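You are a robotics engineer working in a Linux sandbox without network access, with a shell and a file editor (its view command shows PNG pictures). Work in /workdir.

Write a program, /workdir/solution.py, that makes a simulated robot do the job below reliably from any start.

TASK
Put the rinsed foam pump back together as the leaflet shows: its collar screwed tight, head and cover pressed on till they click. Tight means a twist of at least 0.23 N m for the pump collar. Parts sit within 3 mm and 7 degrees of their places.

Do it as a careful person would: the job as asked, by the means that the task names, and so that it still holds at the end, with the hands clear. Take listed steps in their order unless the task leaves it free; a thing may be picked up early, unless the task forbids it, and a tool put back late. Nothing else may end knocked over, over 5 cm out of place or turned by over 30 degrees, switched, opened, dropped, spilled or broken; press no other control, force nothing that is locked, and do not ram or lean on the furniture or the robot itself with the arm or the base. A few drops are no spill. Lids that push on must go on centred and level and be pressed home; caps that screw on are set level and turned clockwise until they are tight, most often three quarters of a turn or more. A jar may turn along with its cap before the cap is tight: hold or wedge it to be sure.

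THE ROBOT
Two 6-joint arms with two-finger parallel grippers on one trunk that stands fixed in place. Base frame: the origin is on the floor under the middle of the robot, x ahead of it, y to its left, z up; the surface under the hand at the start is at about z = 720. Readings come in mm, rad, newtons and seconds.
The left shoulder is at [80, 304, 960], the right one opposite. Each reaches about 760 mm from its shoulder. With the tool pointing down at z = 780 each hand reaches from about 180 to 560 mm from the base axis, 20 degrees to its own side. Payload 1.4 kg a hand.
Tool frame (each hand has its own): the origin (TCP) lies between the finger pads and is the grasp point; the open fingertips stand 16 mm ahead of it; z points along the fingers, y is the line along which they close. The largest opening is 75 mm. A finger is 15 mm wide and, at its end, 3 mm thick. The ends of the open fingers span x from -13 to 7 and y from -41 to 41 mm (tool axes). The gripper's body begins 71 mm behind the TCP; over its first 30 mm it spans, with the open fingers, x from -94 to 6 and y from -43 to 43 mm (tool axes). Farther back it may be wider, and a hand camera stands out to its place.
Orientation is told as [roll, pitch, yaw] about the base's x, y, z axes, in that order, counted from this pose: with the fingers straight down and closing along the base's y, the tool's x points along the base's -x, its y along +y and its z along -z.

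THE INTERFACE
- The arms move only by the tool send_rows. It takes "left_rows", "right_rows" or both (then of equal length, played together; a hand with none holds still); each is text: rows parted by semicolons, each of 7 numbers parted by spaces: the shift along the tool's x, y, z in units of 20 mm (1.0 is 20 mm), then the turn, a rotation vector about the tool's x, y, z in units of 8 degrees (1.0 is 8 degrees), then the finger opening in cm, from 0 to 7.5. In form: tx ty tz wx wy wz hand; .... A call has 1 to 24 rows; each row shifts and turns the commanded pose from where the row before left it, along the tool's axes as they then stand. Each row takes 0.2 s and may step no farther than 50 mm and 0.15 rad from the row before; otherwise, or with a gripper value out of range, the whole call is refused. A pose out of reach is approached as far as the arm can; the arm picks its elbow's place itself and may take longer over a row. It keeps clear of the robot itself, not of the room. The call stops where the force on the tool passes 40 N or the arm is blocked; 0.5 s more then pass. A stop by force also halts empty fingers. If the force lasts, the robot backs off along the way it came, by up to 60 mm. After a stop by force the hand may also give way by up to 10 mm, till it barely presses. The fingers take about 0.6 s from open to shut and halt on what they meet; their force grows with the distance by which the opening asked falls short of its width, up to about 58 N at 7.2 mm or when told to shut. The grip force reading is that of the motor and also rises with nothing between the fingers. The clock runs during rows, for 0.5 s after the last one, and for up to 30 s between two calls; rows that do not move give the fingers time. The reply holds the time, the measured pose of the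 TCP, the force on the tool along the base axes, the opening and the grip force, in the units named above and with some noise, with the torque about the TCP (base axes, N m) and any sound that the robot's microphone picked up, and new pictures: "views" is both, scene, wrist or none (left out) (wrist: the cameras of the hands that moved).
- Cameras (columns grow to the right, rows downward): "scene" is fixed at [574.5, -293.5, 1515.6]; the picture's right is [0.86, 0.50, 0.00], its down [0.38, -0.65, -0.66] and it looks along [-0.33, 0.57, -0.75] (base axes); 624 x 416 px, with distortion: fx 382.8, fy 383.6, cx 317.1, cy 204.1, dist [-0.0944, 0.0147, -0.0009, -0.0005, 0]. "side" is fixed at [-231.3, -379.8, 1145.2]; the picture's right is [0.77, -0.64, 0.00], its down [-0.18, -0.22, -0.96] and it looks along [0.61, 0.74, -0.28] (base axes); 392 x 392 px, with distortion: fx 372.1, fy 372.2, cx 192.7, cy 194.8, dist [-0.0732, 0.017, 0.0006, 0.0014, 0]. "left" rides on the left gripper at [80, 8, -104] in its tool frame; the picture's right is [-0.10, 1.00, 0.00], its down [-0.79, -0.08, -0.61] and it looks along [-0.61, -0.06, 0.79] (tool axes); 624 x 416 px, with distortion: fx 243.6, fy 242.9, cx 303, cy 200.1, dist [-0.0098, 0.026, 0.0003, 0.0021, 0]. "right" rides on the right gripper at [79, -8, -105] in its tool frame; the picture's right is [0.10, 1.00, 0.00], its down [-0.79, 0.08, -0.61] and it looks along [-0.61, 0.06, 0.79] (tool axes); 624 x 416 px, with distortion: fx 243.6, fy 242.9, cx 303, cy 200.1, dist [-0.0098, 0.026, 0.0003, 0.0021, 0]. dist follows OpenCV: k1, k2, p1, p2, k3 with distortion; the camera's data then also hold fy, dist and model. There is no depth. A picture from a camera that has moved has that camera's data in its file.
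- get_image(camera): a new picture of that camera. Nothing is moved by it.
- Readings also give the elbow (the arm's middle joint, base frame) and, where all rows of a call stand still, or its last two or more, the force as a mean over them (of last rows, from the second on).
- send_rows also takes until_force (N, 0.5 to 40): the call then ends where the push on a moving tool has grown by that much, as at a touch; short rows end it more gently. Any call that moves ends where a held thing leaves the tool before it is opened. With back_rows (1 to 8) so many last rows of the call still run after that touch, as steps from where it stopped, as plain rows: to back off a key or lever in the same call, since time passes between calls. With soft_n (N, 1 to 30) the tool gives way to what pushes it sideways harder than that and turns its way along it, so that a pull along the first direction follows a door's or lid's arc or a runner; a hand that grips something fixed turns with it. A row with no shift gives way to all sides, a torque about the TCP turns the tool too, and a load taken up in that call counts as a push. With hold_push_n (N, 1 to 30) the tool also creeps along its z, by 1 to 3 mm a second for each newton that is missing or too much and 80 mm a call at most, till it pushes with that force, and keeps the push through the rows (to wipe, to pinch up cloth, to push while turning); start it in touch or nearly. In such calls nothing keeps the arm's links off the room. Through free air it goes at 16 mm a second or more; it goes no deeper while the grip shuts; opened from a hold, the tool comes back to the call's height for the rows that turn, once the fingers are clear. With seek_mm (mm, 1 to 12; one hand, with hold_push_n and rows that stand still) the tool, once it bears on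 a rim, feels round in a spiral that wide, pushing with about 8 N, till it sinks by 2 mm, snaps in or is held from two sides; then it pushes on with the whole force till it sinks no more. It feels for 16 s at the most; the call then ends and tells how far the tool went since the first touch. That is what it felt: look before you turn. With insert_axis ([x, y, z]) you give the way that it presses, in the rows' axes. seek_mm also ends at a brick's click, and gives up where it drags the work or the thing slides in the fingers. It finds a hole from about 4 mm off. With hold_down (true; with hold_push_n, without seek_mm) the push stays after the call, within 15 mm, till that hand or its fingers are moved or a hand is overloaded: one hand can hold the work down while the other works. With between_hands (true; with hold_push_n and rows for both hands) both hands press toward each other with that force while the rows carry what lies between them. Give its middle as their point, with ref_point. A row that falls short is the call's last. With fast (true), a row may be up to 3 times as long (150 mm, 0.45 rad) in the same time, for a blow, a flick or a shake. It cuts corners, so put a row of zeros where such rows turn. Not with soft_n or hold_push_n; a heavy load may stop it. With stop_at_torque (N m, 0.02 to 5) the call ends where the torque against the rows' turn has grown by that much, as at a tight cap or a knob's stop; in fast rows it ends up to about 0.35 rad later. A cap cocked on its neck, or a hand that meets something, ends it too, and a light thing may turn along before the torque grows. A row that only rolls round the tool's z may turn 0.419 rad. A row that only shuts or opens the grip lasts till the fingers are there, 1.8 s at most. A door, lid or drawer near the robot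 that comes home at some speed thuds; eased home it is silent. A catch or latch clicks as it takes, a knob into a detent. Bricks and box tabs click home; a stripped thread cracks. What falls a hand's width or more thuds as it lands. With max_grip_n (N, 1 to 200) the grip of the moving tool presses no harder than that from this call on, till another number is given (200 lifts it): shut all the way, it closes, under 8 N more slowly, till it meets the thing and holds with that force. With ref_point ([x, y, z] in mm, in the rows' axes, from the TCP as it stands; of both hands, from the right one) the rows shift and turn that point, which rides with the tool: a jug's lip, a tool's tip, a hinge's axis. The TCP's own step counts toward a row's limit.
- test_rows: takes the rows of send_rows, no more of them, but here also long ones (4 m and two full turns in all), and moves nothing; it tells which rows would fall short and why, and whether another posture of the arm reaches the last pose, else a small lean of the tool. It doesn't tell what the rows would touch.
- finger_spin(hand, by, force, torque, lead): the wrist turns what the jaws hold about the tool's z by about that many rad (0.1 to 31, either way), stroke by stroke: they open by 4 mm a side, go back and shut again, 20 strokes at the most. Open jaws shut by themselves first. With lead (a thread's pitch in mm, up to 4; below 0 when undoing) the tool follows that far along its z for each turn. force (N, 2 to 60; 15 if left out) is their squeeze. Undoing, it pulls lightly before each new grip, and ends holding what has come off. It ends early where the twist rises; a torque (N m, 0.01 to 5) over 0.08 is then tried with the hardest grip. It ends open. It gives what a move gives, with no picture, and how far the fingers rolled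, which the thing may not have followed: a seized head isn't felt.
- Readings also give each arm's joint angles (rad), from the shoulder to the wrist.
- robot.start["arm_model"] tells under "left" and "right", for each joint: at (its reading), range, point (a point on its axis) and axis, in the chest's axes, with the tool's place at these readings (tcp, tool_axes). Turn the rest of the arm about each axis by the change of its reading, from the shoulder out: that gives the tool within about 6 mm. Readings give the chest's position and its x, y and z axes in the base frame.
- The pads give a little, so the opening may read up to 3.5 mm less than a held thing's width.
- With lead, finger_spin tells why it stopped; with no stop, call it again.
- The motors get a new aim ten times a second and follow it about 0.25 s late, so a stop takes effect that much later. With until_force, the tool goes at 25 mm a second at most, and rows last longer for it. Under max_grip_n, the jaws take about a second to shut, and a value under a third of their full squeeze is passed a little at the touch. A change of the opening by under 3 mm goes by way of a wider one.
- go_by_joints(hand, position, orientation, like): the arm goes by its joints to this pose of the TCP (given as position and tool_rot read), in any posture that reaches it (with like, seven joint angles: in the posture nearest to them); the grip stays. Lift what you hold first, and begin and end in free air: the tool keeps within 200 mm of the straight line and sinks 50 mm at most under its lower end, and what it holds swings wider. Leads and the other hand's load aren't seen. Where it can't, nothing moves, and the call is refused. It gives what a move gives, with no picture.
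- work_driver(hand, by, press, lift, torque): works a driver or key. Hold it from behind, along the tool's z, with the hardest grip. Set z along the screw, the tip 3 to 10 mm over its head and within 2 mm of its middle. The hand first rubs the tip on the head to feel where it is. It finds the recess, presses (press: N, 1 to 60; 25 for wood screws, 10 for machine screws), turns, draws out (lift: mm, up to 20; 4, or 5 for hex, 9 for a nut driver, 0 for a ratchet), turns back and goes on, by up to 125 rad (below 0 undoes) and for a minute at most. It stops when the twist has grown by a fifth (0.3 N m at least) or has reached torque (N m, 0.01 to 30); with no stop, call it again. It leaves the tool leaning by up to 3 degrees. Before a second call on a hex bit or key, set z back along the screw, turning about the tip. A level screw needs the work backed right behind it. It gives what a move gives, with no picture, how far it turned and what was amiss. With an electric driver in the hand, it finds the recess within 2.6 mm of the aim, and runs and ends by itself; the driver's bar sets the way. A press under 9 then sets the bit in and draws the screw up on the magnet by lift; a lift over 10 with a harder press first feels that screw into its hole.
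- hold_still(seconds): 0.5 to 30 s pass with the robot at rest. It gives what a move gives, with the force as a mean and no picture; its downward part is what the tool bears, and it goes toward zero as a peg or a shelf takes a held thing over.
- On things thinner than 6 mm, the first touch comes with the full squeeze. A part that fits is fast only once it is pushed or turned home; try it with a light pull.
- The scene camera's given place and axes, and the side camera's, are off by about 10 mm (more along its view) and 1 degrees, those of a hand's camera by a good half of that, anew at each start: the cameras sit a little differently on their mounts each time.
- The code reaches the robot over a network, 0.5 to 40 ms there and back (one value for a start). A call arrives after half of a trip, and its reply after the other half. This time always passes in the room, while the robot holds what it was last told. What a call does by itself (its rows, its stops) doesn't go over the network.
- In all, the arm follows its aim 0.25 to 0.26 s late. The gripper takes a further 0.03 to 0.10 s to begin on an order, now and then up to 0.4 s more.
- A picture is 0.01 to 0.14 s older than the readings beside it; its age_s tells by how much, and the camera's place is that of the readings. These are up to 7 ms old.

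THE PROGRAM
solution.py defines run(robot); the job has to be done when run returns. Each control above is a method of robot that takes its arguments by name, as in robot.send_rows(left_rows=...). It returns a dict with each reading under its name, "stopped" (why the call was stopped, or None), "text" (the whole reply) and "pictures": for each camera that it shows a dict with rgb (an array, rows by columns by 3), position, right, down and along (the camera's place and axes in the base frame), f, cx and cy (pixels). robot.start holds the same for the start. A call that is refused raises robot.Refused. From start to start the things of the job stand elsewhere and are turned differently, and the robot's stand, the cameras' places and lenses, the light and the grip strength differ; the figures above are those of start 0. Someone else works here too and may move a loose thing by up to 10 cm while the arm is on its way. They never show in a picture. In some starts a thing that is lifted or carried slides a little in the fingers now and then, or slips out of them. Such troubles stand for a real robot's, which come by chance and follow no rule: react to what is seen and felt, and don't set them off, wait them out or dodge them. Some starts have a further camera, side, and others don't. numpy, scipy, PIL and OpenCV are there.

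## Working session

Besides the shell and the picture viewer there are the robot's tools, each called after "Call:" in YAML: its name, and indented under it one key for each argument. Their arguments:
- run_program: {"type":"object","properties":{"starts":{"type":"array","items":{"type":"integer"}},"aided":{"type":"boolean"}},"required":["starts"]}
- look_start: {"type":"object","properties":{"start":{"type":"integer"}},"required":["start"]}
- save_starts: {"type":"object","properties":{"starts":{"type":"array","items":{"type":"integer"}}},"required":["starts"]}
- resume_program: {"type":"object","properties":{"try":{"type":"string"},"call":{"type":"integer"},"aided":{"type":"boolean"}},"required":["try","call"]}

Start 0 reads:
time_s: 0.0
left_position: [290.6, 363.7, 977.0]
left_tool_rot: [0.0, 0.014, -0.005]
left_ft_force: [0.4, -0.2, -0.1]
left_ft_torque: [0.03, -0.02, 0.04]
left_finger_gap: 75.2
left_gripper_force: 0.1
left_joint angles: [-0.225, 0.049, 0.0, 1.789, 1.318, 1.574, -0.23]
left_elbow: [93.5, 305.8, 1223.4]
right_position: [272.7, 8.7, 977.4]
right_tool_rot: [0.005, 0.002, 0.002]
right_ft_force: [0.1, -0.4, 0.4]
right_ft_torque: [-0.02, -0.01, 0.02]
right_finger_gap: 74.9
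right_gripper_force: 0.0
right_joint angles: [0.874, 0.515, 0.0, 1.185, 1.438, 1.566, 0.873]
right_elbow: [158.0, -184.8, 1189.9]
chest position: [-0.1, -0.0, 960.0]
chest axes: [[1.0, 0.0, 0.0], [0.0, 1.0, 0.0], [0.0, 0.0, 1.0]]
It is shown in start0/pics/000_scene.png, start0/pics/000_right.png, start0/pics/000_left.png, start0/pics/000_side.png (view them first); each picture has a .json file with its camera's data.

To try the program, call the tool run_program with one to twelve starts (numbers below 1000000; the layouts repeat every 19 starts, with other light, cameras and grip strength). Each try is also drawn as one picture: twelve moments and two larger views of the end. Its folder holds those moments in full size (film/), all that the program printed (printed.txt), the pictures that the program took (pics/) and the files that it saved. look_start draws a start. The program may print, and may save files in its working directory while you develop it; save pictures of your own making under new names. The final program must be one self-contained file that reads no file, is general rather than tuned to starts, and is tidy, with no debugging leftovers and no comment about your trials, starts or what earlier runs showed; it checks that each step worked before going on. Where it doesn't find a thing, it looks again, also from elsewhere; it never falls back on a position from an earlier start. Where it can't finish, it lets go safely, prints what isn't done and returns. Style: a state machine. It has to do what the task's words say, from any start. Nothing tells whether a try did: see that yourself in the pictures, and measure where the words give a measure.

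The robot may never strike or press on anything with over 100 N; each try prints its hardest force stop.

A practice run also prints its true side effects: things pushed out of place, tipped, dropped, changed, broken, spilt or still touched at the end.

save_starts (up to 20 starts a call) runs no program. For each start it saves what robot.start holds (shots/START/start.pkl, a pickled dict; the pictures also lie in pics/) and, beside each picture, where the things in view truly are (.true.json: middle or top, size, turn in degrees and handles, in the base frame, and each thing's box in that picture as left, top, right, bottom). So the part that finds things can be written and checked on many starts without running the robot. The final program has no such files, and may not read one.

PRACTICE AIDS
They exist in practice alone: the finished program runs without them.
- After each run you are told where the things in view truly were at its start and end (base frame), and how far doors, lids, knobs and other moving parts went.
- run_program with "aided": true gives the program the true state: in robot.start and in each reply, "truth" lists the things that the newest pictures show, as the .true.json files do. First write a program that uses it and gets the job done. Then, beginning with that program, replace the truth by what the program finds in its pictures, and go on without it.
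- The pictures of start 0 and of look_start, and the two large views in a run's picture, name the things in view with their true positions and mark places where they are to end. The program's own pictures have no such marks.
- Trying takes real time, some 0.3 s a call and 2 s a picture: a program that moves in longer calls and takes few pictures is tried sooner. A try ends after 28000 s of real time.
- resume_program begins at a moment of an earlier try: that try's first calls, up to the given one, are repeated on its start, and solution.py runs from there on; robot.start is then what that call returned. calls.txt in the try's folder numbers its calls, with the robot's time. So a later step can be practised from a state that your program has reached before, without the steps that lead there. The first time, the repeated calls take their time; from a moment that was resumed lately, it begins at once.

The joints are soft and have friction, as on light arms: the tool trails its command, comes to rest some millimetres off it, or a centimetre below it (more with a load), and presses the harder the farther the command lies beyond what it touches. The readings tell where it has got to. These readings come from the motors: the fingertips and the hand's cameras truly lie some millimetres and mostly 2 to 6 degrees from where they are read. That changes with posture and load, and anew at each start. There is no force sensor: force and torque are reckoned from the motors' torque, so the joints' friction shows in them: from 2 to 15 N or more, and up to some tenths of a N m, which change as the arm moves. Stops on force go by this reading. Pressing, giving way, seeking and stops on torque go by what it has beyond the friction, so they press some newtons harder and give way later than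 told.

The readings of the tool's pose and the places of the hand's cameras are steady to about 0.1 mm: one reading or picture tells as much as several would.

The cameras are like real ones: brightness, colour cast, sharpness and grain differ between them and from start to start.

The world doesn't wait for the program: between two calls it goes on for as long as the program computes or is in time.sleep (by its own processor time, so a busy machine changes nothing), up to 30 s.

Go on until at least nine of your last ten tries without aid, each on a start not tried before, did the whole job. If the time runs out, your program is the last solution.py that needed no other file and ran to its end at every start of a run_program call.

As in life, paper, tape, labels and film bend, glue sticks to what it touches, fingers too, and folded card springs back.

```bash
cd /workdir; ls -laR . | head -50; cat start0/pics/*.json; nproc; python3 -c "import cv2, scipy, numpy; print(cv2.__version__, scipy.__version__, numpy.__version__)"; pip list 2>/dev/null
```

```text
.:
total 16
drwxr-xr-x  4 agent agent 4096 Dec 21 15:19 .
drwxr-xr-x 22 root  root  4096 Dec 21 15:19 ..
drwxr-xr-x  2 agent agent 4096 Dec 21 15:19 pics
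drwxr-xr-x  3 agent agent 4096 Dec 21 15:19 start0

./pics:
total 8
drwxr-xr-x 2 agent agent 4096 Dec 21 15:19 .
drwxr-xr-x 4 agent agent 4096 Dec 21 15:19 ..

./start0:
total 12
drwxr-xr-x 3 agent agent 4096 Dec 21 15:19 .
drwxr-xr-x 4 agent agent 4096 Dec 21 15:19 ..
drwxr-xr-x 2 agent agent 4096 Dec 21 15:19 pics

./start0/pics:
total 1216
drwxr-xr-x 2 agent agent   4096 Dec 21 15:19 .
drwxr-xr-x 3 agent agent   4096 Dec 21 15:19 ..
-rw-r--r-- 1 agent agent    275 Jan  1  1970 000_left.json
-rw-r--r-- 1 agent agent 305148 Jan  1  1970 000_left.png
-rw-r--r-- 1 agent agent    271 Jan  1  1970 000_right.json
-rw-r--r-- 1 agent agent 372842 Jan  1  1970 000_right.png
-rw-r--r-- 1 agent agent    276 Jan  1  1970 000_scene.json
-rw-r--r-- 1 agent agent 332087 Jan  1  1970 000_scene.png
-rw-r--r-- 1 agent agent    273 Jan  1  1970 000_side.json
-rw-r--r-- 1 agent agent 197847 Jan  1  1970 000_side.png
{"position": [212.5, 371.4, 1083.2], "right": [0.1035, 0.9946, -0.0008], "down": [0.7951, -0.0822, 0.6009], "along": [0.5976, -0.0629, -0.7993], "f": 243.6, "cx": 303.0, "cy": 200.1, "fy": 242.9, "dist": [-0.0098, 0.026, 0.0003, 0.0021, 0], "model": "radial", "age_s": 0.065}{"position": [193.8, -0.4, 1081.6], "right": [-0.0976, 0.9952, 0.0055], "down": [0.7884, 0.0739, 0.6106], "along": [0.6072, 0.0639, -0.7919], "f": 243.6, "cx": 303.0, "cy": 200.1, "fy": 242.9, "dist": [-0.0098, 0.026, 0.0003, 0.0021, 0], "model": "radial", "age_s": 0.08}{"position": [574.5, -293.5, 1515.6], "right": [0.8646, 0.5024, 0.0], "down": [0.3766, -0.6481, -0.6619], "along": [-0.3325, 0.5723, -0.7496], "f": 382.8, "cx": 317.1, "cy": 204.1, "fy": 383.6, "dist": [-0.0944, 0.0147, -0.0009, -0.0005, 0], "model": "radial", "age_s": 0.086}{"position": [-231.3, -379.8, 1145.2], "right": [0.7713, -0.6365, 0.0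], "down": [-0.1793, -0.2173, -0.9595], "along": [0.6107, 0.74, -0.2817], "f": 372.1, "cx": 192.7, "cy": 194.8, "fy": 372.2, "dist": [-0.0732, 0.017, 0.0006, 0.0014, 0], "model": "radial", "age_s": 0.074}2
4.12.0 1.16.1 2.3.5
```

View /workdir/start0/pics/000_scene.png

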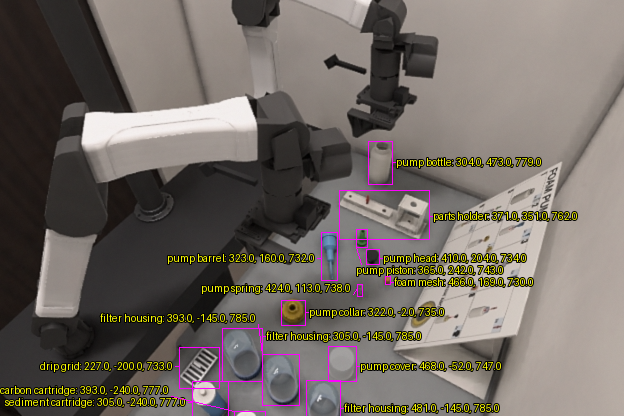

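View /workdir/start0/pics/000_right.png

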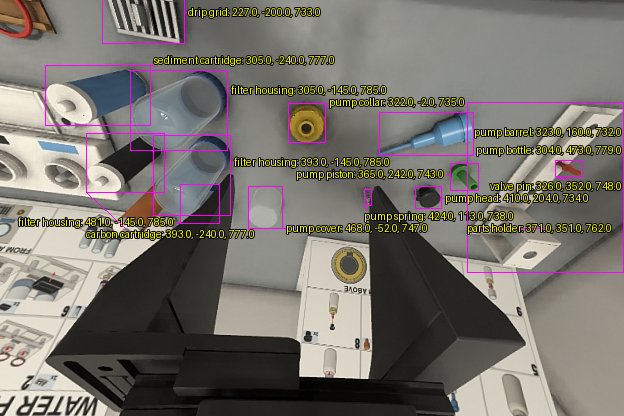

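View /workdir/start0/pics/000_left.png

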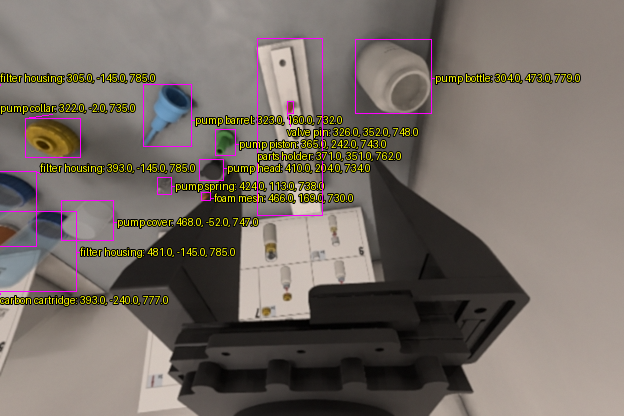

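View /workdir/start0/pics/000_side.png

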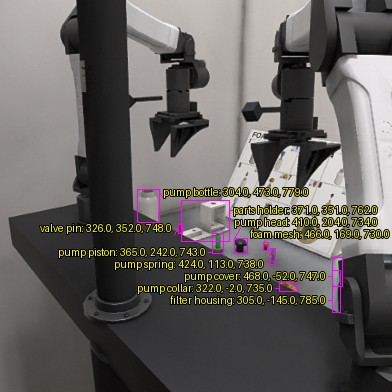

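Call:
save_starts:
  starts: [0,1,2,3,4,5,6,7,8,9,10,11,12,13,14,15,16,17,18]

```text
shots/0: start.pkl, pics/000_scene.true.json, pics/000_right.true.json, pics/000_left.true.json, pics/000_side.true.json
shots/1: start.pkl, pics/000_scene.true.json, pics/000_right.true.json, pics/000_left.true.json, pics/000_side.true.json
shots/2: start.pkl, pics/000_scene.true.json, pics/000_right.true.json, pics/000_left.true.json, pics/000_side.true.json
shots/3: start.pkl, pics/000_scene.true.json, pics/000_right.true.json, pics/000_left.true.json, pics/000_side.true.json
shots/4: start.pkl, pics/000_scene.true.json, pics/000_right.true.json, pics/000_left.true.json, pics/000_side.true.json
shots/5: start.pkl, pics/000_scene.true.json, pics/000_right.true.json, pics/000_left.true.json, pics/000_side.true.json
shots/6: start.pkl, pics/000_scene.true.json, pics/000_right.true.json, pics/000_left.true.json, pics/000_side.true.json
shots/7: start.pkl, pics/000_scene.true.json, pics/000_right.true.json, pics/000_left.true.json, pics/000_side.true.json
shots/8: start.pkl, pics/000_scene.true.json, pics/000_right.true.json, pics/000_left.true.json, pics/000_side.true.json
shots/9: start.pkl, pics/000_scene.true.json, pics/000_right.true.json, pics/000_left.true.json, pics/000_side.true.json
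shots/10: start.pkl, pics/000_scene.true.json, pics/000_right.true.json, pics/000_left.true.json, pics/000_side.true.json
shots/11: start.pkl, pics/000_scene.true.json, pics/000_right.true.json, pics/000_left.true.json, pics/000_side.true.json
shots/12: start.pkl, pics/000_scene.true.json, pics/000_right.true.json, pics/000_left.true.json, pics/000_side.true.json
shots/13: start.pkl, pics/000_scene.true.json, pics/000_right.true.json, pics/000_left.true.json, pics/000_side.true.json
shots/14: start.pkl, pics/000_scene.true.json, pics/000_right.true.json, pics/000_left.true.json, pics/000_side.true.json
shots/15: start.pkl, pics/000_scene.true.json, pics/000_right.true.json, pics/000_left.true.json, pics/000_side.true.json
shots/16: start.pkl, pics/000_scene.true.json, pics/000_right.true.json, pics/000_left.true.json, pics/000_side.true.json
shots/17: start.pkl, pics/000_scene.true.json, pics/000_right.true.json, pics/000_left.true.json, pics/000_side.true.json
shots/18: start.pkl, pics/000_scene.true.json, pics/000_right.true.json, pics/000_left.true.json, pics/000_side.true.json
```

```bash
cd /workdir; ls -R shots | head -40; ls pics | head; cat shots/0/*scene*.true.json
```

```text
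shots:
0
1
10
11
12
13
14
15
16
17
18
2
3
4
5
6
7
8
9

shots/0:
pics
start.pkl

shots/0/pics:
000_left.json
000_left.png
000_left.true.json
000_right.json
000_right.png
000_right.true.json
000_scene.json
000_scene.png
000_scene.true.json
000_side.json
000_side.png
000_side.true.json

shots/1:cat: 'shots/0/*scene*.true.json': No such file or directory
```

```bash
cd /workdir; cat shots/0/pics/000_scene.true.json; echo; python3 -c "
import pickle
d=pickle.load(open('shots/0/start.pkl','rb'))
for k,v in d.items():
    if k=='pictures':
        for c,p in v.items():
            print(c,{kk:(vv if kk!='rgb' else vv.shape) for kk,vv in p.items()})
    else: print(k,':',v)
"
```

```text
{"time_s": 0.0, "things": [{"name": "pump bottle", "centre": [304.0, 473.0, 779.0], "size": [58.0, 58.0, 118.0], "yaw": -115.0, "tilt": 0, "foot_top_z": [720.0, 838.0], "box": [368, 141, 392, 184]}, {"name": "pump barrel", "centre": [323.0, 160.0, 732.0], "size": [38.0, 38.0, 114.0], "yaw": 41.0, "tilt": 80, "foot_top_z": [696.0, 768.0], "box": [321, 232, 337, 280]}, {"name": "pump spring", "centre": [424.0, 113.0, 738.0], "size": [10.0, 10.0, 36.0], "yaw": -70.0, "tilt": 0, "foot_top_z": [720.0, 756.0], "box": [357, 284, 362, 296]}, {"name": "valve pin", "centre": [326.0, 352.0, 748.0], "size": [10.0, 10.0, 46.0], "yaw": -91.0, "tilt": 0, "foot_top_z": [725.0, 771.0]}, {"name": "pump piston", "centre": [365.0, 242.0, 743.0], "size": [27.0, 27.0, 47.0], "yaw": 177.0, "tilt": 0, "foot_top_z": [720.0, 767.0], "box": [356, 229, 367, 247]}, {"name": "foam mesh", "centre": [466.0, 169.0, 730.0], "size": [12.0, 12.0, 20.0], "yaw": 177.0, "tilt": 0, "foot_top_z": [720.0, 740.0], "box": [385, 276, 390, 284]}, {"name": "pump collar", "centre": [322.0, -2.0, 735.0], "size": [51.0, 51.0, 30.0], "yaw": 162.0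, "tilt": 0, "foot_top_z": [720.0, 750.0], "box": [281, 300, 305, 325]}, {"name": "pump head", "centre": [410.0, 204.0, 734.0], "size": [31.0, 36.0, 29.0], "yaw": 0.0, "tilt": 0, "foot_top_z": [720.0, 749.0], "box": [366, 249, 379, 264]}, {"name": "pump cover", "centre": [468.0, -52.0, 747.0], "size": [52.0, 52.0, 54.0], "yaw": 143.0, "tilt": 0, "foot_top_z": [720.0, 774.0], "box": [328, 346, 356, 381]}, {"name": "filter housing", "centre": [305.0, -145.0, 785.0], "size": [58.0, 58.0, 130.0], "yaw": -90.0, "tilt": 0, "foot_top_z": [720.0, 850.0], "box": [222, 328, 262, 381]}, {"name": "parts holder", "centre": [371.0, 351.0, 762.0], "size": [60.0, 230.0, 84.0], "yaw": -91.0, "tilt": 0, "foot_top_z": [720.0, 804.0], "box": [339, 190, 429, 239]}, {"name": "filter housing", "centre": [393.0, -145.0, 785.0], "size": [58.0, 58.0, 130.0], "yaw": -90.0, "tilt": 0, "foot_top_z": [720.0, 850.0], "box": [262, 354, 299, 405]}, {"name": "filter housing", "centre": [481.0, -145.0, 785.0], "size": [58.0, 58.0, 130.0], "yaw": -90.0, "tilt": 0, "foot_top_z": [720.0, 850.0], "box": [306, 380, 340, 431]}, {"name": "sediment cartridge", "centre": [305.0, -240.0, 777.0], "size": [37.0, 37.0, 115.0], "yaw": -90.0, "tilt": 0, "foot_top_z": [720.0, 835.0], "box": [192, 381, 228, 419]}, {"name": "drip grid", "centre": [227.0, -200.0, 733.0], "size": [70.0, 41.0, 26.0], "yaw": -90.0, "tilt": 0, "foot_top_z": [720.0, 746.0], "box": [179, 347, 219, 388]}, {"name": "carbon cartridge", "centre": [393.0, -240.0, 777.0], "size": [37.0, 37.0, 115.0], "yaw": -90.0, "tilt": 0, "foot_top_z": [720.0, 835.0], "box": [234, 411, 265, 432]}]}
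stopped : None
text : time_s: 0.0
left_position: [290.6, 363.7, 977.0]
left_tool_rot: [0.0, 0.014, -0.005]
left_ft_force: [0.4, -0.2, -0.1]
left_ft_torque: [0.03, -0.02, 0.04]
left_finger_gap: 75.2
left_gripper_force: 0.1
left_joint angles: [-0.225, 0.049, 0.0, 1.789, 1.318, 1.574, -0.23]
left_elbow: [93.5, 305.8, 1223.4]
right_position: [272.7, 8.7, 977.4]
right_tool_rot: [0.005, 0.002, 0.002]
right_ft_force: [0.1, -0.4, 0.4]
right_ft_torque: [-0.02, -0.01, 0.02]
right_finger_gap: 74.9
right_gripper_force: 0.0
right_joint angles: [0.874, 0.515, 0.0, 1.185, 1.438, 1.566, 0.873]
right_elbow: [158.0, -184.8, 1189.9]
chest position: [-0.1, -0.0, 960.0]
chest axes: [[1.0, 0.0, 0.0], [0.0, 1.0, 0.0], [0.0, 0.0, 1.0]]
time_s : 0.0
left_position : [290.6, 363.7, 977.0]
left_tool_rot : [0.0, 0.014, -0.005]
left_ft_force : [0.4, -0.2, -0.1]
left_ft_torque : [0.03, -0.02, 0.04]
left_finger_gap : 75.2
left_gripper_force : 0.1
left_joint angles : [-0.225, 0.049, 0.0, 1.789, 1.318, 1.574, -0.23]
left_elbow : [93.5, 305.8, 1223.4]
right_position : [272.7, 8.7, 977.4]
right_tool_rot : [0.005, 0.002, 0.002]
right_ft_force : [0.1, -0.4, 0.4]
right_ft_torque : [-0.02, -0.01, 0.02]
right_finger_gap : 74.9
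right_gripper_force : 0.0
right_joint angles : [0.874, 0.515, 0.0, 1.185, 1.438, 1.566, 0.873]
right_elbow : [158.0, -184.8, 1189.9]
chest position : [-0.1, -0.0, 960.0]
chest axes : [[1.0, 0.0, 0.0], [0.0, 1.0, 0.0], [0.0, 0.0, 1.0]]
scene {'position': array([ 574.5, -293.5, 1515.6]), 'right': array([0.8646, 0.5024, 0.    ]), 'down': array([ 0.3766, -0.6481, -0.6619]), 'along': array([-0.3325,  0.5723, -0.7496]), 'f': 382.8, 'cx': 317.1, 'cy': 204.1, 'fy': 383.6, 'dist': array([-0.0944,  0.0147, -0.0009, -0.0005,  0.    ]), 'model': 'radial', 'age_s': 0.086, 'rgb': (416, 624, 3)}
right {'position': array([ 1.9380e+02, -4.0000e-01,  1.0816e+03]), 'right': array([-0.0976,  0.9952,  0.0055]), 'down': array([0.7884, 0.0739, 0.6106]), 'along': array([ 0.6072,  0.0639, -0.7919]), 'f': 243.6, 'cx': 303.0, 'cy': 200.1, 'fy': 242.9, 'dist': array([-0.0098,  0.026 ,  0.0003,  0.0021,  0.    ]), 'model': 'radial', 'age_s': 0.08, 'rgb': (416, 624, 3)}
left {'position': array([ 212.5,  371.4, 1083.2]), 'right': array([ 1.035e-01,  9.946e-01, -8.000e-04]), 'down': array([ 0.7951, -0.0822,  0.6009]), 'along': array([ 0.5976, -0.0629, -0.7993]), 'f': 243.6, 'cx': 303.0, 'cy': 200.1, 'fy': 242.9, 'dist': array([-0.0098,  0.026 ,  0.0003,  0.0021,  0.    ]), 'model': 'radial', 'age_s': 0.065, 'rgb': (416, 624, 3)}
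side {'position': array([-231.3, -379.8, 1145.2]), 'right': array([ 0.7713, -0.6365,  0.    ]), 'down': array([-0.1793, -0.2173, -0.9595]), 'along': array([ 0.6107,  0.74  , -0.2817]), 'f': 372.1, 'cx': 192.7, 'cy': 194.8, 'fy': 372.2, 'dist': array([-0.0732,  0.017 ,  0.0006,  0.0014,  0.    ]), 'model': 'radial', 'age_s': 0.074, 'rgb': (392, 392, 3)}
arm_model : {'left': {'at': [-0.22445, 0.04887, 0.0, 1.78914, 1.31685, 1.57446, -0.22951], 'range': [[-2.58309, 3.01942], [-1.53589, 2.05949], [0.0, 0.0], [0.03491, 3.05433], [-1.53589, 1.53589], [0.03491, 3.10669], [-2.05949, 2.05949]], 'point': [[60.0, 300.0, -40.9], [79.5, 304.4, 0.0], [79.5, 304.4, 0.0], [92.1, 307.3, 263.7], [337.9, 363.4, 256.8], [375.4, 372.0, 182.3], [336.4, 363.3, 147.5]], 'axis': [[0.0, 0.0, -1.0], [-0.2226, 0.9749, 0.0], [0.0, 0.0, 0.0], [-0.2226, 0.9749, 0.0], [-0.2226, 0.9749, 0.0], [0.9748, 0.2226, -0.0135], [0.014, -0.0006, 0.9999]], 'slides': [False, False, False, False, False, False, False], 'tcp': [290.6, 363.6, 17.2], 'tool_axes': [[-0.9999, 0.0051, 0.014], [0.0051, 1.0, 0.0005], [-0.014, 0.0006, -0.9999]]}, 'right': {'at': [0.87424, 0.51522, 0.0, 1.18525, 1.43833, 1.56556, 0.87319], 'range': [[-2.58309, 3.01942], [-1.53589, 2.05949], [0.0, 0.0], [0.03491, 3.05433], [-1.53589, 1.53589], [0.03491, 3.10669], [-2.05949, 2.05949]], 'point': [[60.0, -300.0, -40.9], [72.8, -284.6, 0.0], [72.8, -284.6, 0.0], [156.3, -184.9, 229.7], [317.1, 7.4, 257.6], [342.6, 37.9, 183.7], [317.2, 7.8, 148.3]], 'axis': [[0.0, 0.0, 1.0], [-0.767, 0.6416, 0.0], [0.0, 0.0, 0.0], [-0.767, 0.6416, 0.0], [-0.767, 0.6416, 0.0], [-0.6416, -0.767, -0.0029], [-0.0021, 0.0055, -1.0]], 'slides': [False, False, False, False, False, False, False], 'tcp': [272.9, 8.4, 17.4], 'tool_axes': [[-1.0, -0.0009, 0.0021], [-0.0009, 1.0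, 0.0055], [-0.0021, 0.0055, -1.0]]}}
```

```bash
cd /workdir; python3 -c "
import cv2,numpy as np
ims=[cv2.imread(f'shots/{i}/pics/000_scene.png') for i in range(19)]
for k in range(0,19,9):
    s=ims[k:k+9]
    while len(s)<9: s.append(np.zeros_like(ims[0]))
    cv2.imwrite(f'pics/scenes{k}.png',np.vstack([np.hstack(s[j*3:j*3+3]) for j in range(3)]))
"
```

```text
(no output)
```

View /workdir/pics/scenes0.png

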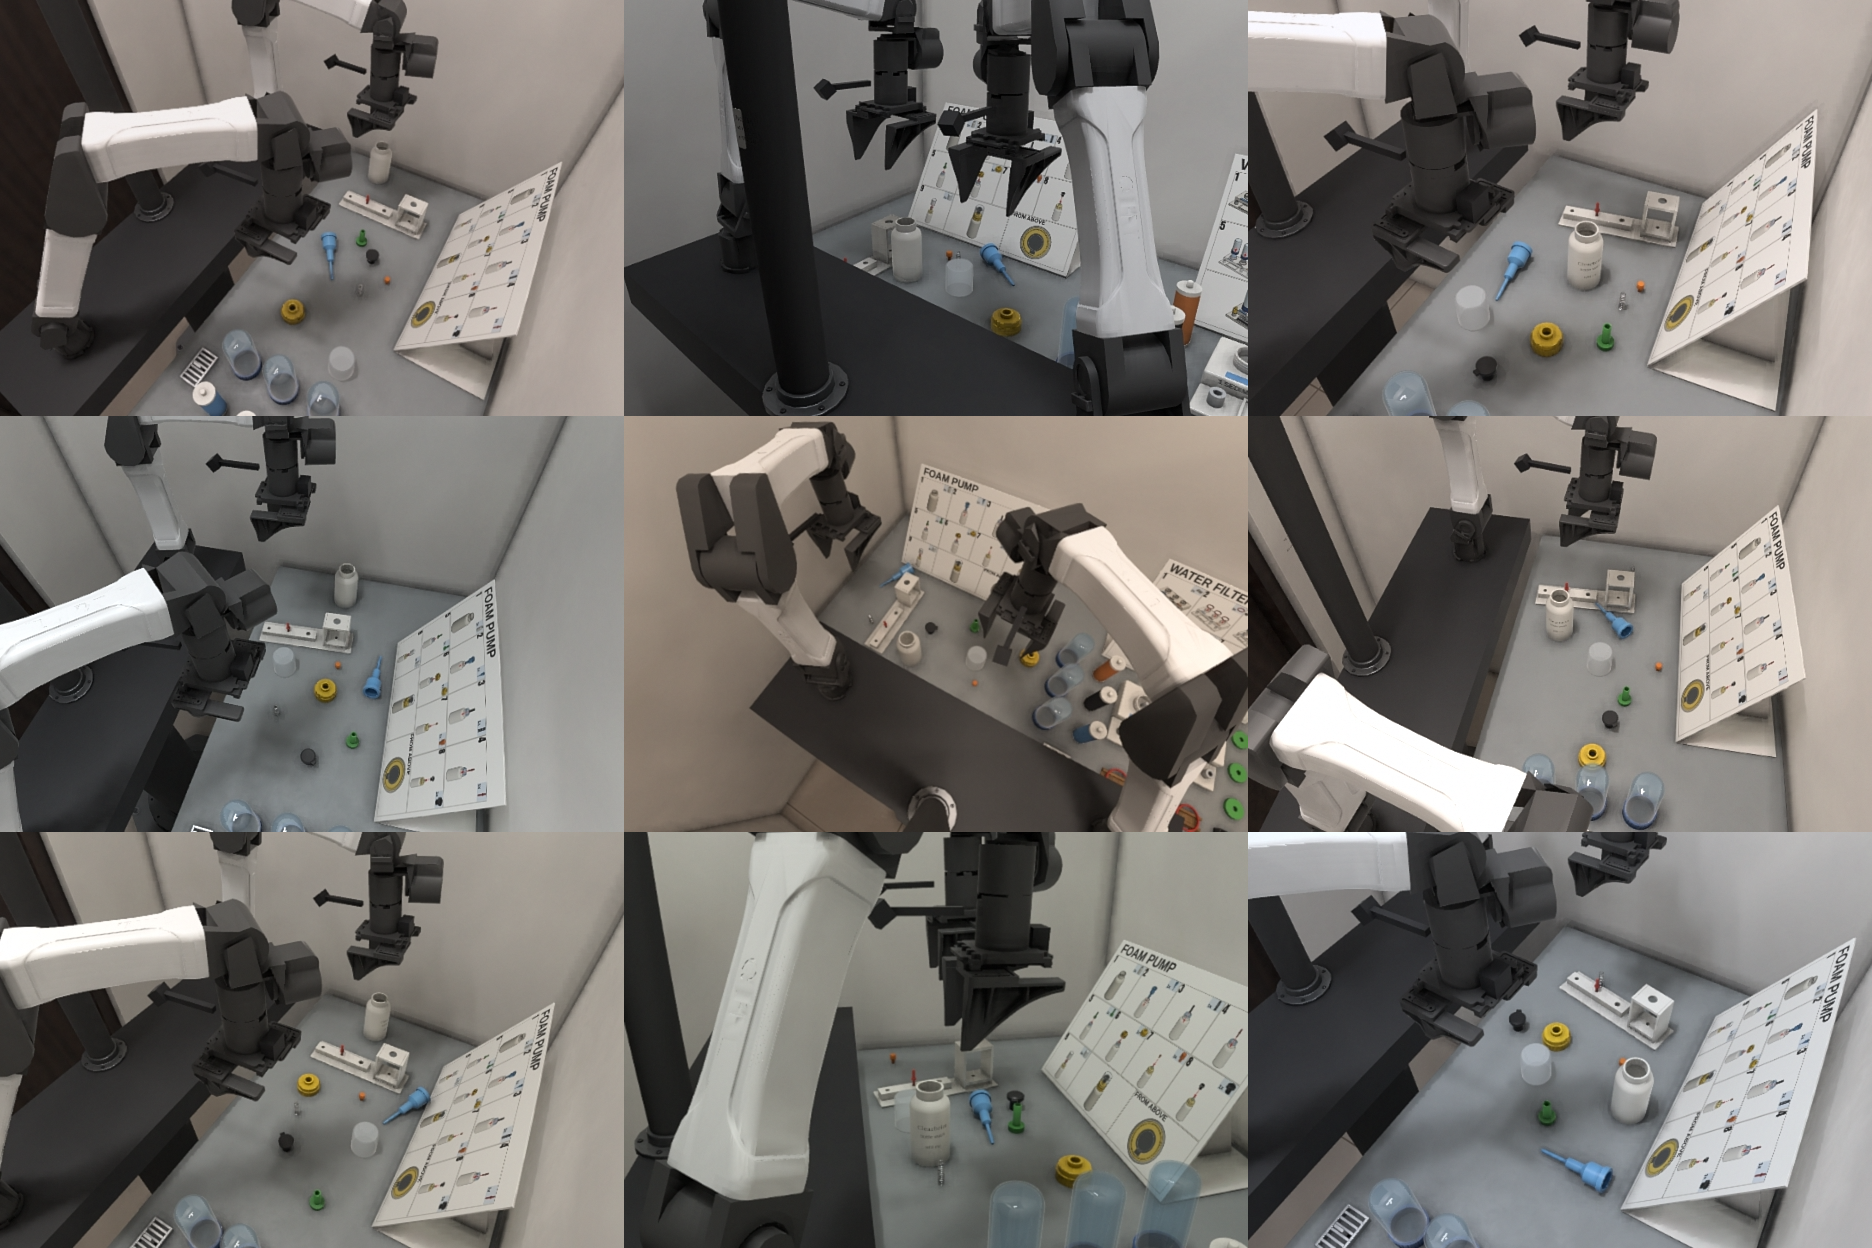

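View /workdir/pics/scenes9.png

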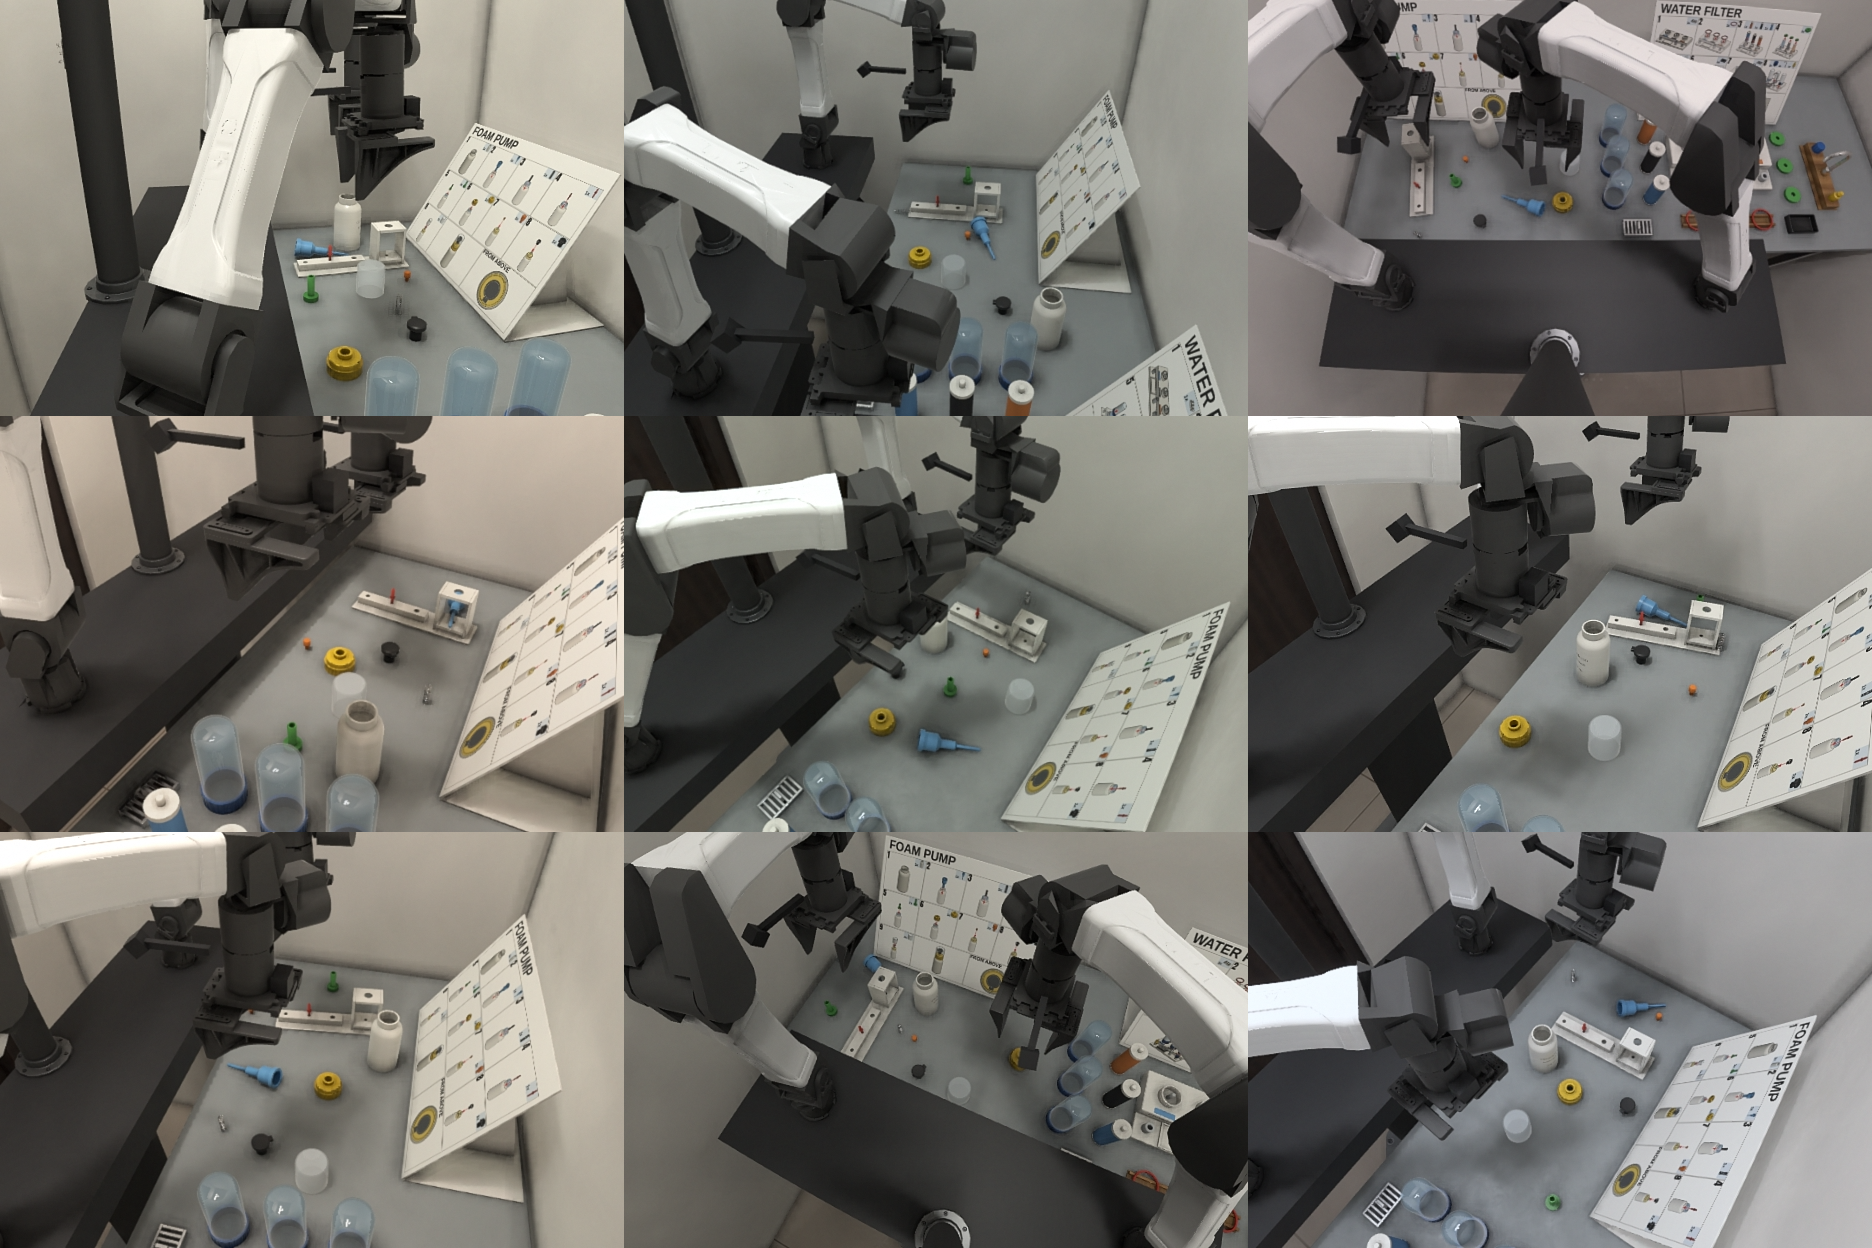

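```bash
cd /workdir; python3 -c "
import json,glob,pickle
for i in range(19):
    th={}
    for f in glob.glob(f'shots/{i}/pics/*.true.json'):
        for t in json.load(open(f))['things']:
            th[t['name']]=t
    d=pickle.load(open(f'shots/{i}/start.pkl','rb'))
    print(i,d['left_position'],d['right_position'],d['chest position'], list(d['pictures']))
    print('   ',' | '.join('%s %d %d %d y%d t%d'%(n.split()[-1],*th[n]['centre'],th[n]['yaw'],th[n]['tilt']) for n in ['pump bottle','parts holder','valve pin','pump barrel','pump spring','pump piston','foam mesh','pump collar','pump head','pump cover'] if n in th))
"
```

```text
0 [290.6, 363.7, 977.0] [272.7, 8.7, 977.4] [-0.1, -0.0, 960.0] ['scene', 'right', 'left', 'side']
    bottle 304 473 779 y-115 t0 | holder 371 351 762 y-91 t0 | pin 326 352 748 y-91 t0 | barrel 323 160 732 y41 t80 | spring 424 113 738 y-70 t0 | piston 365 242 743 y177 t0 | mesh 466 169 730 y177 t0 | collar 322 -2 735 y162 t0 | head 410 204 734 y0 t0 | cover 468 -52 747 y143 t0
1 [299.9, 258.0, 977.8] [272.3, 3.9, 977.5] [0.1, 0.1, 959.9] ['scene', 'right', 'left', 'side']
    bottle 359 243 779 y179 t0 | holder 314 320 762 y-90 t0 | pin 269 320 748 y-90 t0 | barrel 485 110 732 y159 t80 | spring 446 186 738 y9 t0 | piston 222 76 743 y68 t0 | mesh 460 220 730 y6 t0 | collar 343 1 735 y-54 t0 | head 243 224 734 y-130 t0 | cover 385 134 747 y10 t0
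2 [327.4, 302.2, 978.1] [272.0, -26.6, 977.3] [-0.2, 0.1, 960.0] ['scene', 'right', 'left', 'side']
    bottle 386 217 779 y45 t0 | holder 394 372 762 y-80 t0 | pin 350 364 748 y-80 t0 | barrel 270 161 732 y179 t80 | spring 469 184 738 y3 t0 | piston 472 104 743 y70 t0 | mesh 485 232 730 y-112 t0 | collar 388 67 735 y160 t0 | head 334 -25 734 y-24 t0 | cover 260 59 747 y68 t0
3 [270.1, 357.7, 1028.1] [272.2, 2.3, 978.3] [0.0, -0.0, 960.0] ['scene', 'right', 'left', 'side']
    bottle 427 452 779 y-139 t0 | holder 356 310 762 y-87 t0 | pin 311 307 748 y-87 t0 | barrel 541 239 732 y-7 t80 | spring 343 97 738 y104 t0 | piston 517 68 743 y-177 t0 | mesh 450 241 730 y119 t0 | collar 435 172 735 y77 t0 | head 438 9 734 y53 t0 | cover 328 214 747 y-112 t0
4 [274.1, 420.4, 978.0] [270.7, 25.5, 977.2] [0.0, -0.1, 960.1] ['scene', 'right', 'left', 'side']
    bottle 234 232 779 y-176 t0 | holder 315 335 762 y-90 t0 | pin 270 335 748 y-90 t0 | barrel 430 410 732 y62 t80 | spring 266 386 738 y-112 t0 | piston 395 119 743 y121 t0 | mesh 248 47 730 y60 t0 | collar 386 -51 735 y79 t0 | head 327 222 734 y25 t0 | cover 306 74 747 y-24 t0
5 [276.6, 281.6, 978.1] [312.2, -358.2, 972.8] [-0.1, -0.1, 960.0] ['scene', 'right', 'left', 'side']
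    bottle 270 229 779 y5 t0 | holder 312 333 762 y-87 t0 | pin 267 331 748 y-87 t0 | barrel 377 280 734 y44 t84 | spring 412 426 738 y44 t0 | piston 431 77 743 y46 t0 | mesh 492 165 730 y-135 t0 | collar 385 -60 735 y-146 t0 | head 409 19 734 y38 t0 | cover 369 153 747 y101 t0
6 [338.4, 371.2, 980.1] [272.0, 27.8, 976.7] [0.1, 0.0, 960.0] ['scene', 'right', 'left', 'side']
    bottle 354 456 779 y85 t0 | holder 365 335 762 y-90 t0 | pin 320 335 748 y-90 t0 | barrel 504 267 732 y159 t80 | spring 306 152 738 y48 t0 | piston 439 2 743 y41 t0 | mesh 411 252 730 y-80 t0 | collar 294 224 735 y142 t0 | head 328 74 734 y-124 t0 | cover 463 150 747 y127 t0
7 [298.5, 257.1, 978.1] [272.8, -4.0, 978.0] [-0.1, 0.0, 960.0] ['scene', 'right', 'left', 'side']
    bottle 261 114 779 y0 t0 | holder 308 321 762 y-79 t0 | pin 264 313 748 y-79 t0 | barrel 366 183 732 y179 t80 | spring 265 47 738 y-64 t0 | piston 412 162 743 y-105 t0 | mesh 240 458 730 y-4 t0 | collar 452 25 735 y-40 t0 | head 430 227 734 y-24 t0 | cover 244 210 747 y-108 t0
8 [296.0, 342.6, 978.0] [273.0, 5.7, 976.7] [0.1, -0.1, 959.9] ['scene', 'right', 'left', 'side']
    bottle 485 137 779 y121 t0 | holder 369 322 762 y-102 t0 | pin 324 331 748 y-102 t0 | barrel 457 2 732 y32 t80 | spring 319 358 743 y79 t0 | piston 379 56 743 y88 t0 | mesh 439 208 730 y35 t0 | collar 311 203 735 y-168 t0 | head 234 195 734 y-156 t0 | cover 317 124 747 y-17 t0
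9 [317.1, 368.1, 977.2] [270.3, 35.2, 976.3] [-0.1, -0.1, 959.9] ['scene', 'right', 'left', 'side']
    bottle 342 370 779 y75 t0 | holder 330 274 762 y-88 t0 | pin 285 272 748 y-88 t0 | barrel 280 329 732 y-95 t80 | spring 367 92 738 y-165 t0 | piston 228 159 743 y21 t0 | mesh 421 196 730 y176 t0 | collar 245 -34 735 y-140 t0 | head 371 22 734 y170 t0 | cover 340 171 747 y-59 t0
10 [284.6, 274.3, 977.9] [302.4, -387.6, 974.7] [-0.3, 0.1, 959.9] ['scene', 'right', 'left', 'side']
    bottle 584 -51 779 y134 t0 | holder 385 318 762 y-90 t0 | pin 340 318 748 y-90 t0 | barrel 464 211 732 y149 t80 | spring 254 305 727 y94 t99 | piston 405 460 743 y52 t0 | mesh 421 224 730 y170 t0 | collar 322 138 735 y121 t0 | head 503 11 734 y-92 t0 | cover 401 85 747 y-93 t0
11 [319.7, 275.2, 977.9] [270.7, 24.3, 977.0] [0.0, 0.1, 960.0] ['scene', 'right', 'left', 'side']
    bottle 478 186 779 y-170 t0 | holder 372 353 762 y-82 t0 | pin 327 347 748 y-82 t0 | barrel 290 86 732 y-20 t80 | spring 205 333 738 y29 t0 | piston 347 258 743 y-132 t0 | mesh 411 239 730 y-105 t0 | collar 292 -16 735 y-100 t0 | head 237 181 734 y-54 t0 | cover 395 -35 747 y-28 t0
12 [265.0, 71.3, 978.1] [283.3, -177.2, 1032.0] [-0.0, -0.3, 960.1] ['scene', 'right', 'left', 'side']
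    bottle 390 -131 779 y-97 t0 | holder 336 237 762 y-91 t0 | pin 291 238 748 y-91 t0 | barrel 403 270 740 y-172 t91 | spring 429 36 738 y82 t0 | piston 292 -136 743 y1 t0 | mesh 205 63 730 y-10 t0 | collar 274 50 735 y-7 t0 | head 342 102 734 y41 t0 | cover 329 -31 747 y-84 t0
13 [259.0, 297.9, 977.5] [271.6, 28.3, 976.5] [-0.1, 0.1, 960.0] ['scene', 'right', 'left', 'side']
    bottle 230 228 779 y161 t0 | holder 317 336 762 y-86 t0 | pin 272 333 748 y-86 t0 | barrel 400 55 732 y-56 t80 | spring 331 457 738 y136 t0 | piston 331 152 743 y58 t0 | mesh 339 267 730 y-160 t0 | collar 270 16 735 y43 t0 | head 218 119 734 y162 t0 | cover 453 211 747 y-68 t0
14 [326.8, 384.6, 977.3] [272.1, 4.6, 977.5] [0.2, 0.0, 959.9] ['scene', 'right', 'left', 'side']
    bottle 332 207 779 y-36 t0 | holder 408 371 762 y-78 t0 | pin 364 362 748 y-78 t0 | barrel 392 420 731 y-89 t81 | spring 521 381 743 y-160 t0 | piston 450 470 743 y-111 t0 | mesh 508 246 730 y-42 t0 | collar 280 29 735 y-148 t0 | head 394 284 734 y-85 t0 | cover 419 74 747 y-50 t0
15 [272.1, 283.1, 977.7] [273.1, 15.1, 977.0] [-0.0, -0.0, 960.1] ['scene', 'right', 'left', 'side']
    bottle 487 238 779 y179 t0 | holder 366 328 762 y-84 t0 | pin 321 323 748 y-84 t0 | barrel 247 151 732 y63 t80 | spring 237 20 738 y51 t0 | piston 350 447 743 y-43 t0 | mesh 192 322 730 y-166 t0 | collar 396 148 735 y127 t0 | head 315 -4 734 y125 t0 | cover 406 -40 747 y-113 t0
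16 [268.0, 362.7, 1005.8] [272.2, 8.7, 977.4] [0.0, 0.0, 959.9] ['scene', 'right', 'left', 'side']
    bottle 396 244 779 y10 t0 | holder 302 349 762 y-89 t0 | pin 257 349 748 y-89 t0 | barrel 430 389 734 y157 t84 | spring 303 271 738 y4 t0 | piston 281 457 743 y83 t0 | mesh 297 229 730 y-146 t0 | collar 353 -18 735 y-46 t0 | head 226 181 734 y65 t0 | cover 219 81 747 y-112 t0
17 [252.0, 369.5, 977.8] [272.4, -5.1, 977.5] [-0.1, -0.1, 959.9] ['scene', 'right', 'left', 'side']
    bottle 296 210 779 y71 t0 | holder 377 313 762 y-87 t0 | pin 332 310 748 y-87 t0 | barrel 406 444 732 y-48 t80 | spring 228 423 738 y-150 t0 | piston 479 -18 743 y152 t0 | mesh 448 440 730 y50 t0 | collar 383 180 735 y96 t0 | head 496 212 734 y-9 t0 | cover 344 58 747 y-173 t0
18 [293.2, 263.9, 978.1] [270.8, -38.0, 977.3] [-0.2, 0.2, 960.0] ['scene', 'right', 'left', 'side']
    bottle 318 224 779 y-6 t0 | holder 284 324 762 y-108 t0 | pin 241 338 748 y-108 t0 | barrel 417 309 732 y2 t80 | spring 232 177 738 y-170 t0 | piston 386 -27 743 y170 t0 | mesh 412 147 730 y117 t0 | collar 231 -111 735 y165 t0 | head 217 52 734 y94 t0 | cover 335 121 747 y-152 t0
```

```bash
cd /workdir; python3 -c "
import cv2,numpy as np
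a=cv2.imread('shots/9/pics/000_scene.png')[110:350,395:624]
b=cv2.imread('shots/7/pics/000_scene.png')[100:340,395:624]
cv2.imwrite('pics/leaf.png',cv2.resize(np.hstack([a,b]),None,fx=4,fy=4,interpolation=cv2.INTER_CUBIC))
"
```

```text
(no output)
```

View /workdir/pics/leaf.png

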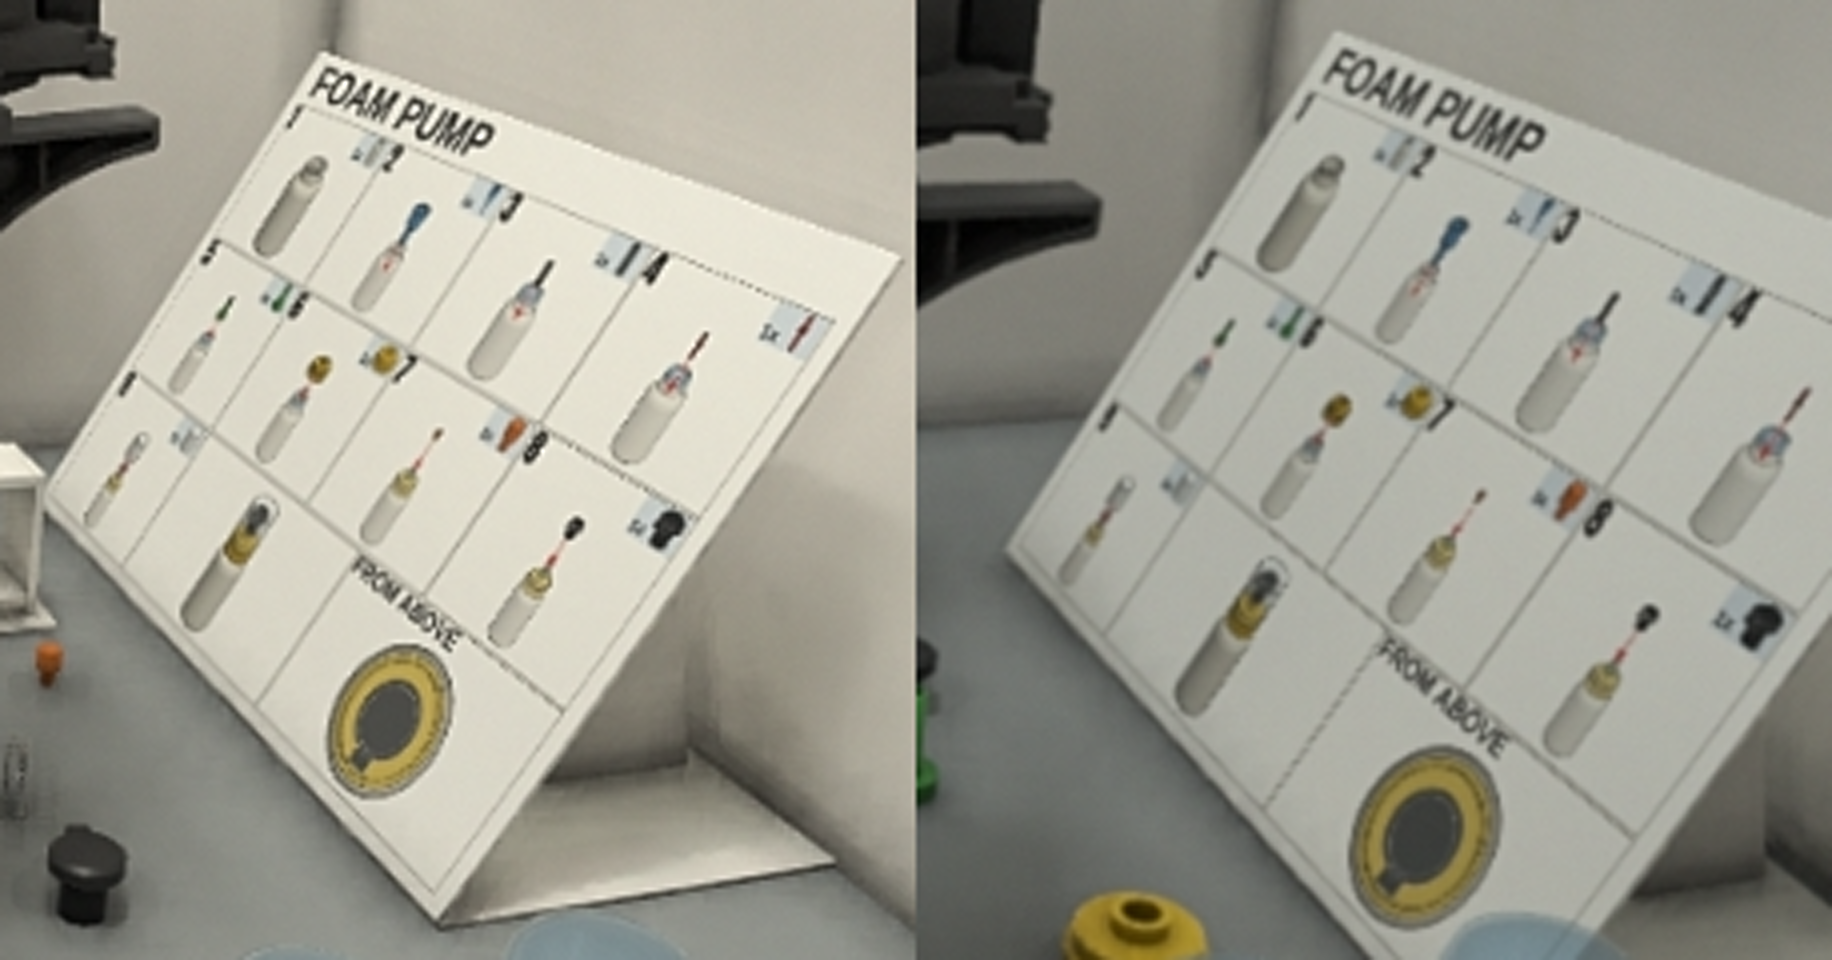

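Call:
look_start:
  start: 9

```text
time_s: 0.0
left_position: [317.1, 368.1, 977.2]
left_tool_rot: [-0.008, 0.012, -0.004]
left_ft_force: [-0.2, 0.1, 0.2]
left_ft_torque: [-0.02, -0.01, 0.0]
left_finger_gap: 75.1
left_gripper_force: 0.2
left_joint angles: [-0.225, 0.152, 0.0, 1.676, 1.33, 1.566, -0.229]
left_elbow: [118.0, 312.0, 1220.4]
right_position: [270.3, 35.2, 976.3]
right_tool_rot: [-0.007, 0.002, 0.003]
right_ft_force: [0.2, -0.3, -0.2]
right_ft_torque: [0.01, 0.03, 0.0]
right_finger_gap: 74.9
right_gripper_force: 0.0
right_joint angles: [0.923, 0.621, 0.0, 1.023, 1.504, 1.574, 0.92]
right_elbow: [163.9, -161.8, 1174.2]
chest position: [-0.1, -0.1, 959.9]
chest axes: [[1.0, 0.0, 0.0], [0.0, 1.0, 0.0], [0.0, 0.0, 1.0]]
pictures: runs/002_start9/pics/000_scene.png, runs/002_start9/pics/000_right.png, runs/002_start9/pics/000_left.png, runs/002_start9/pics/000_side.png
```

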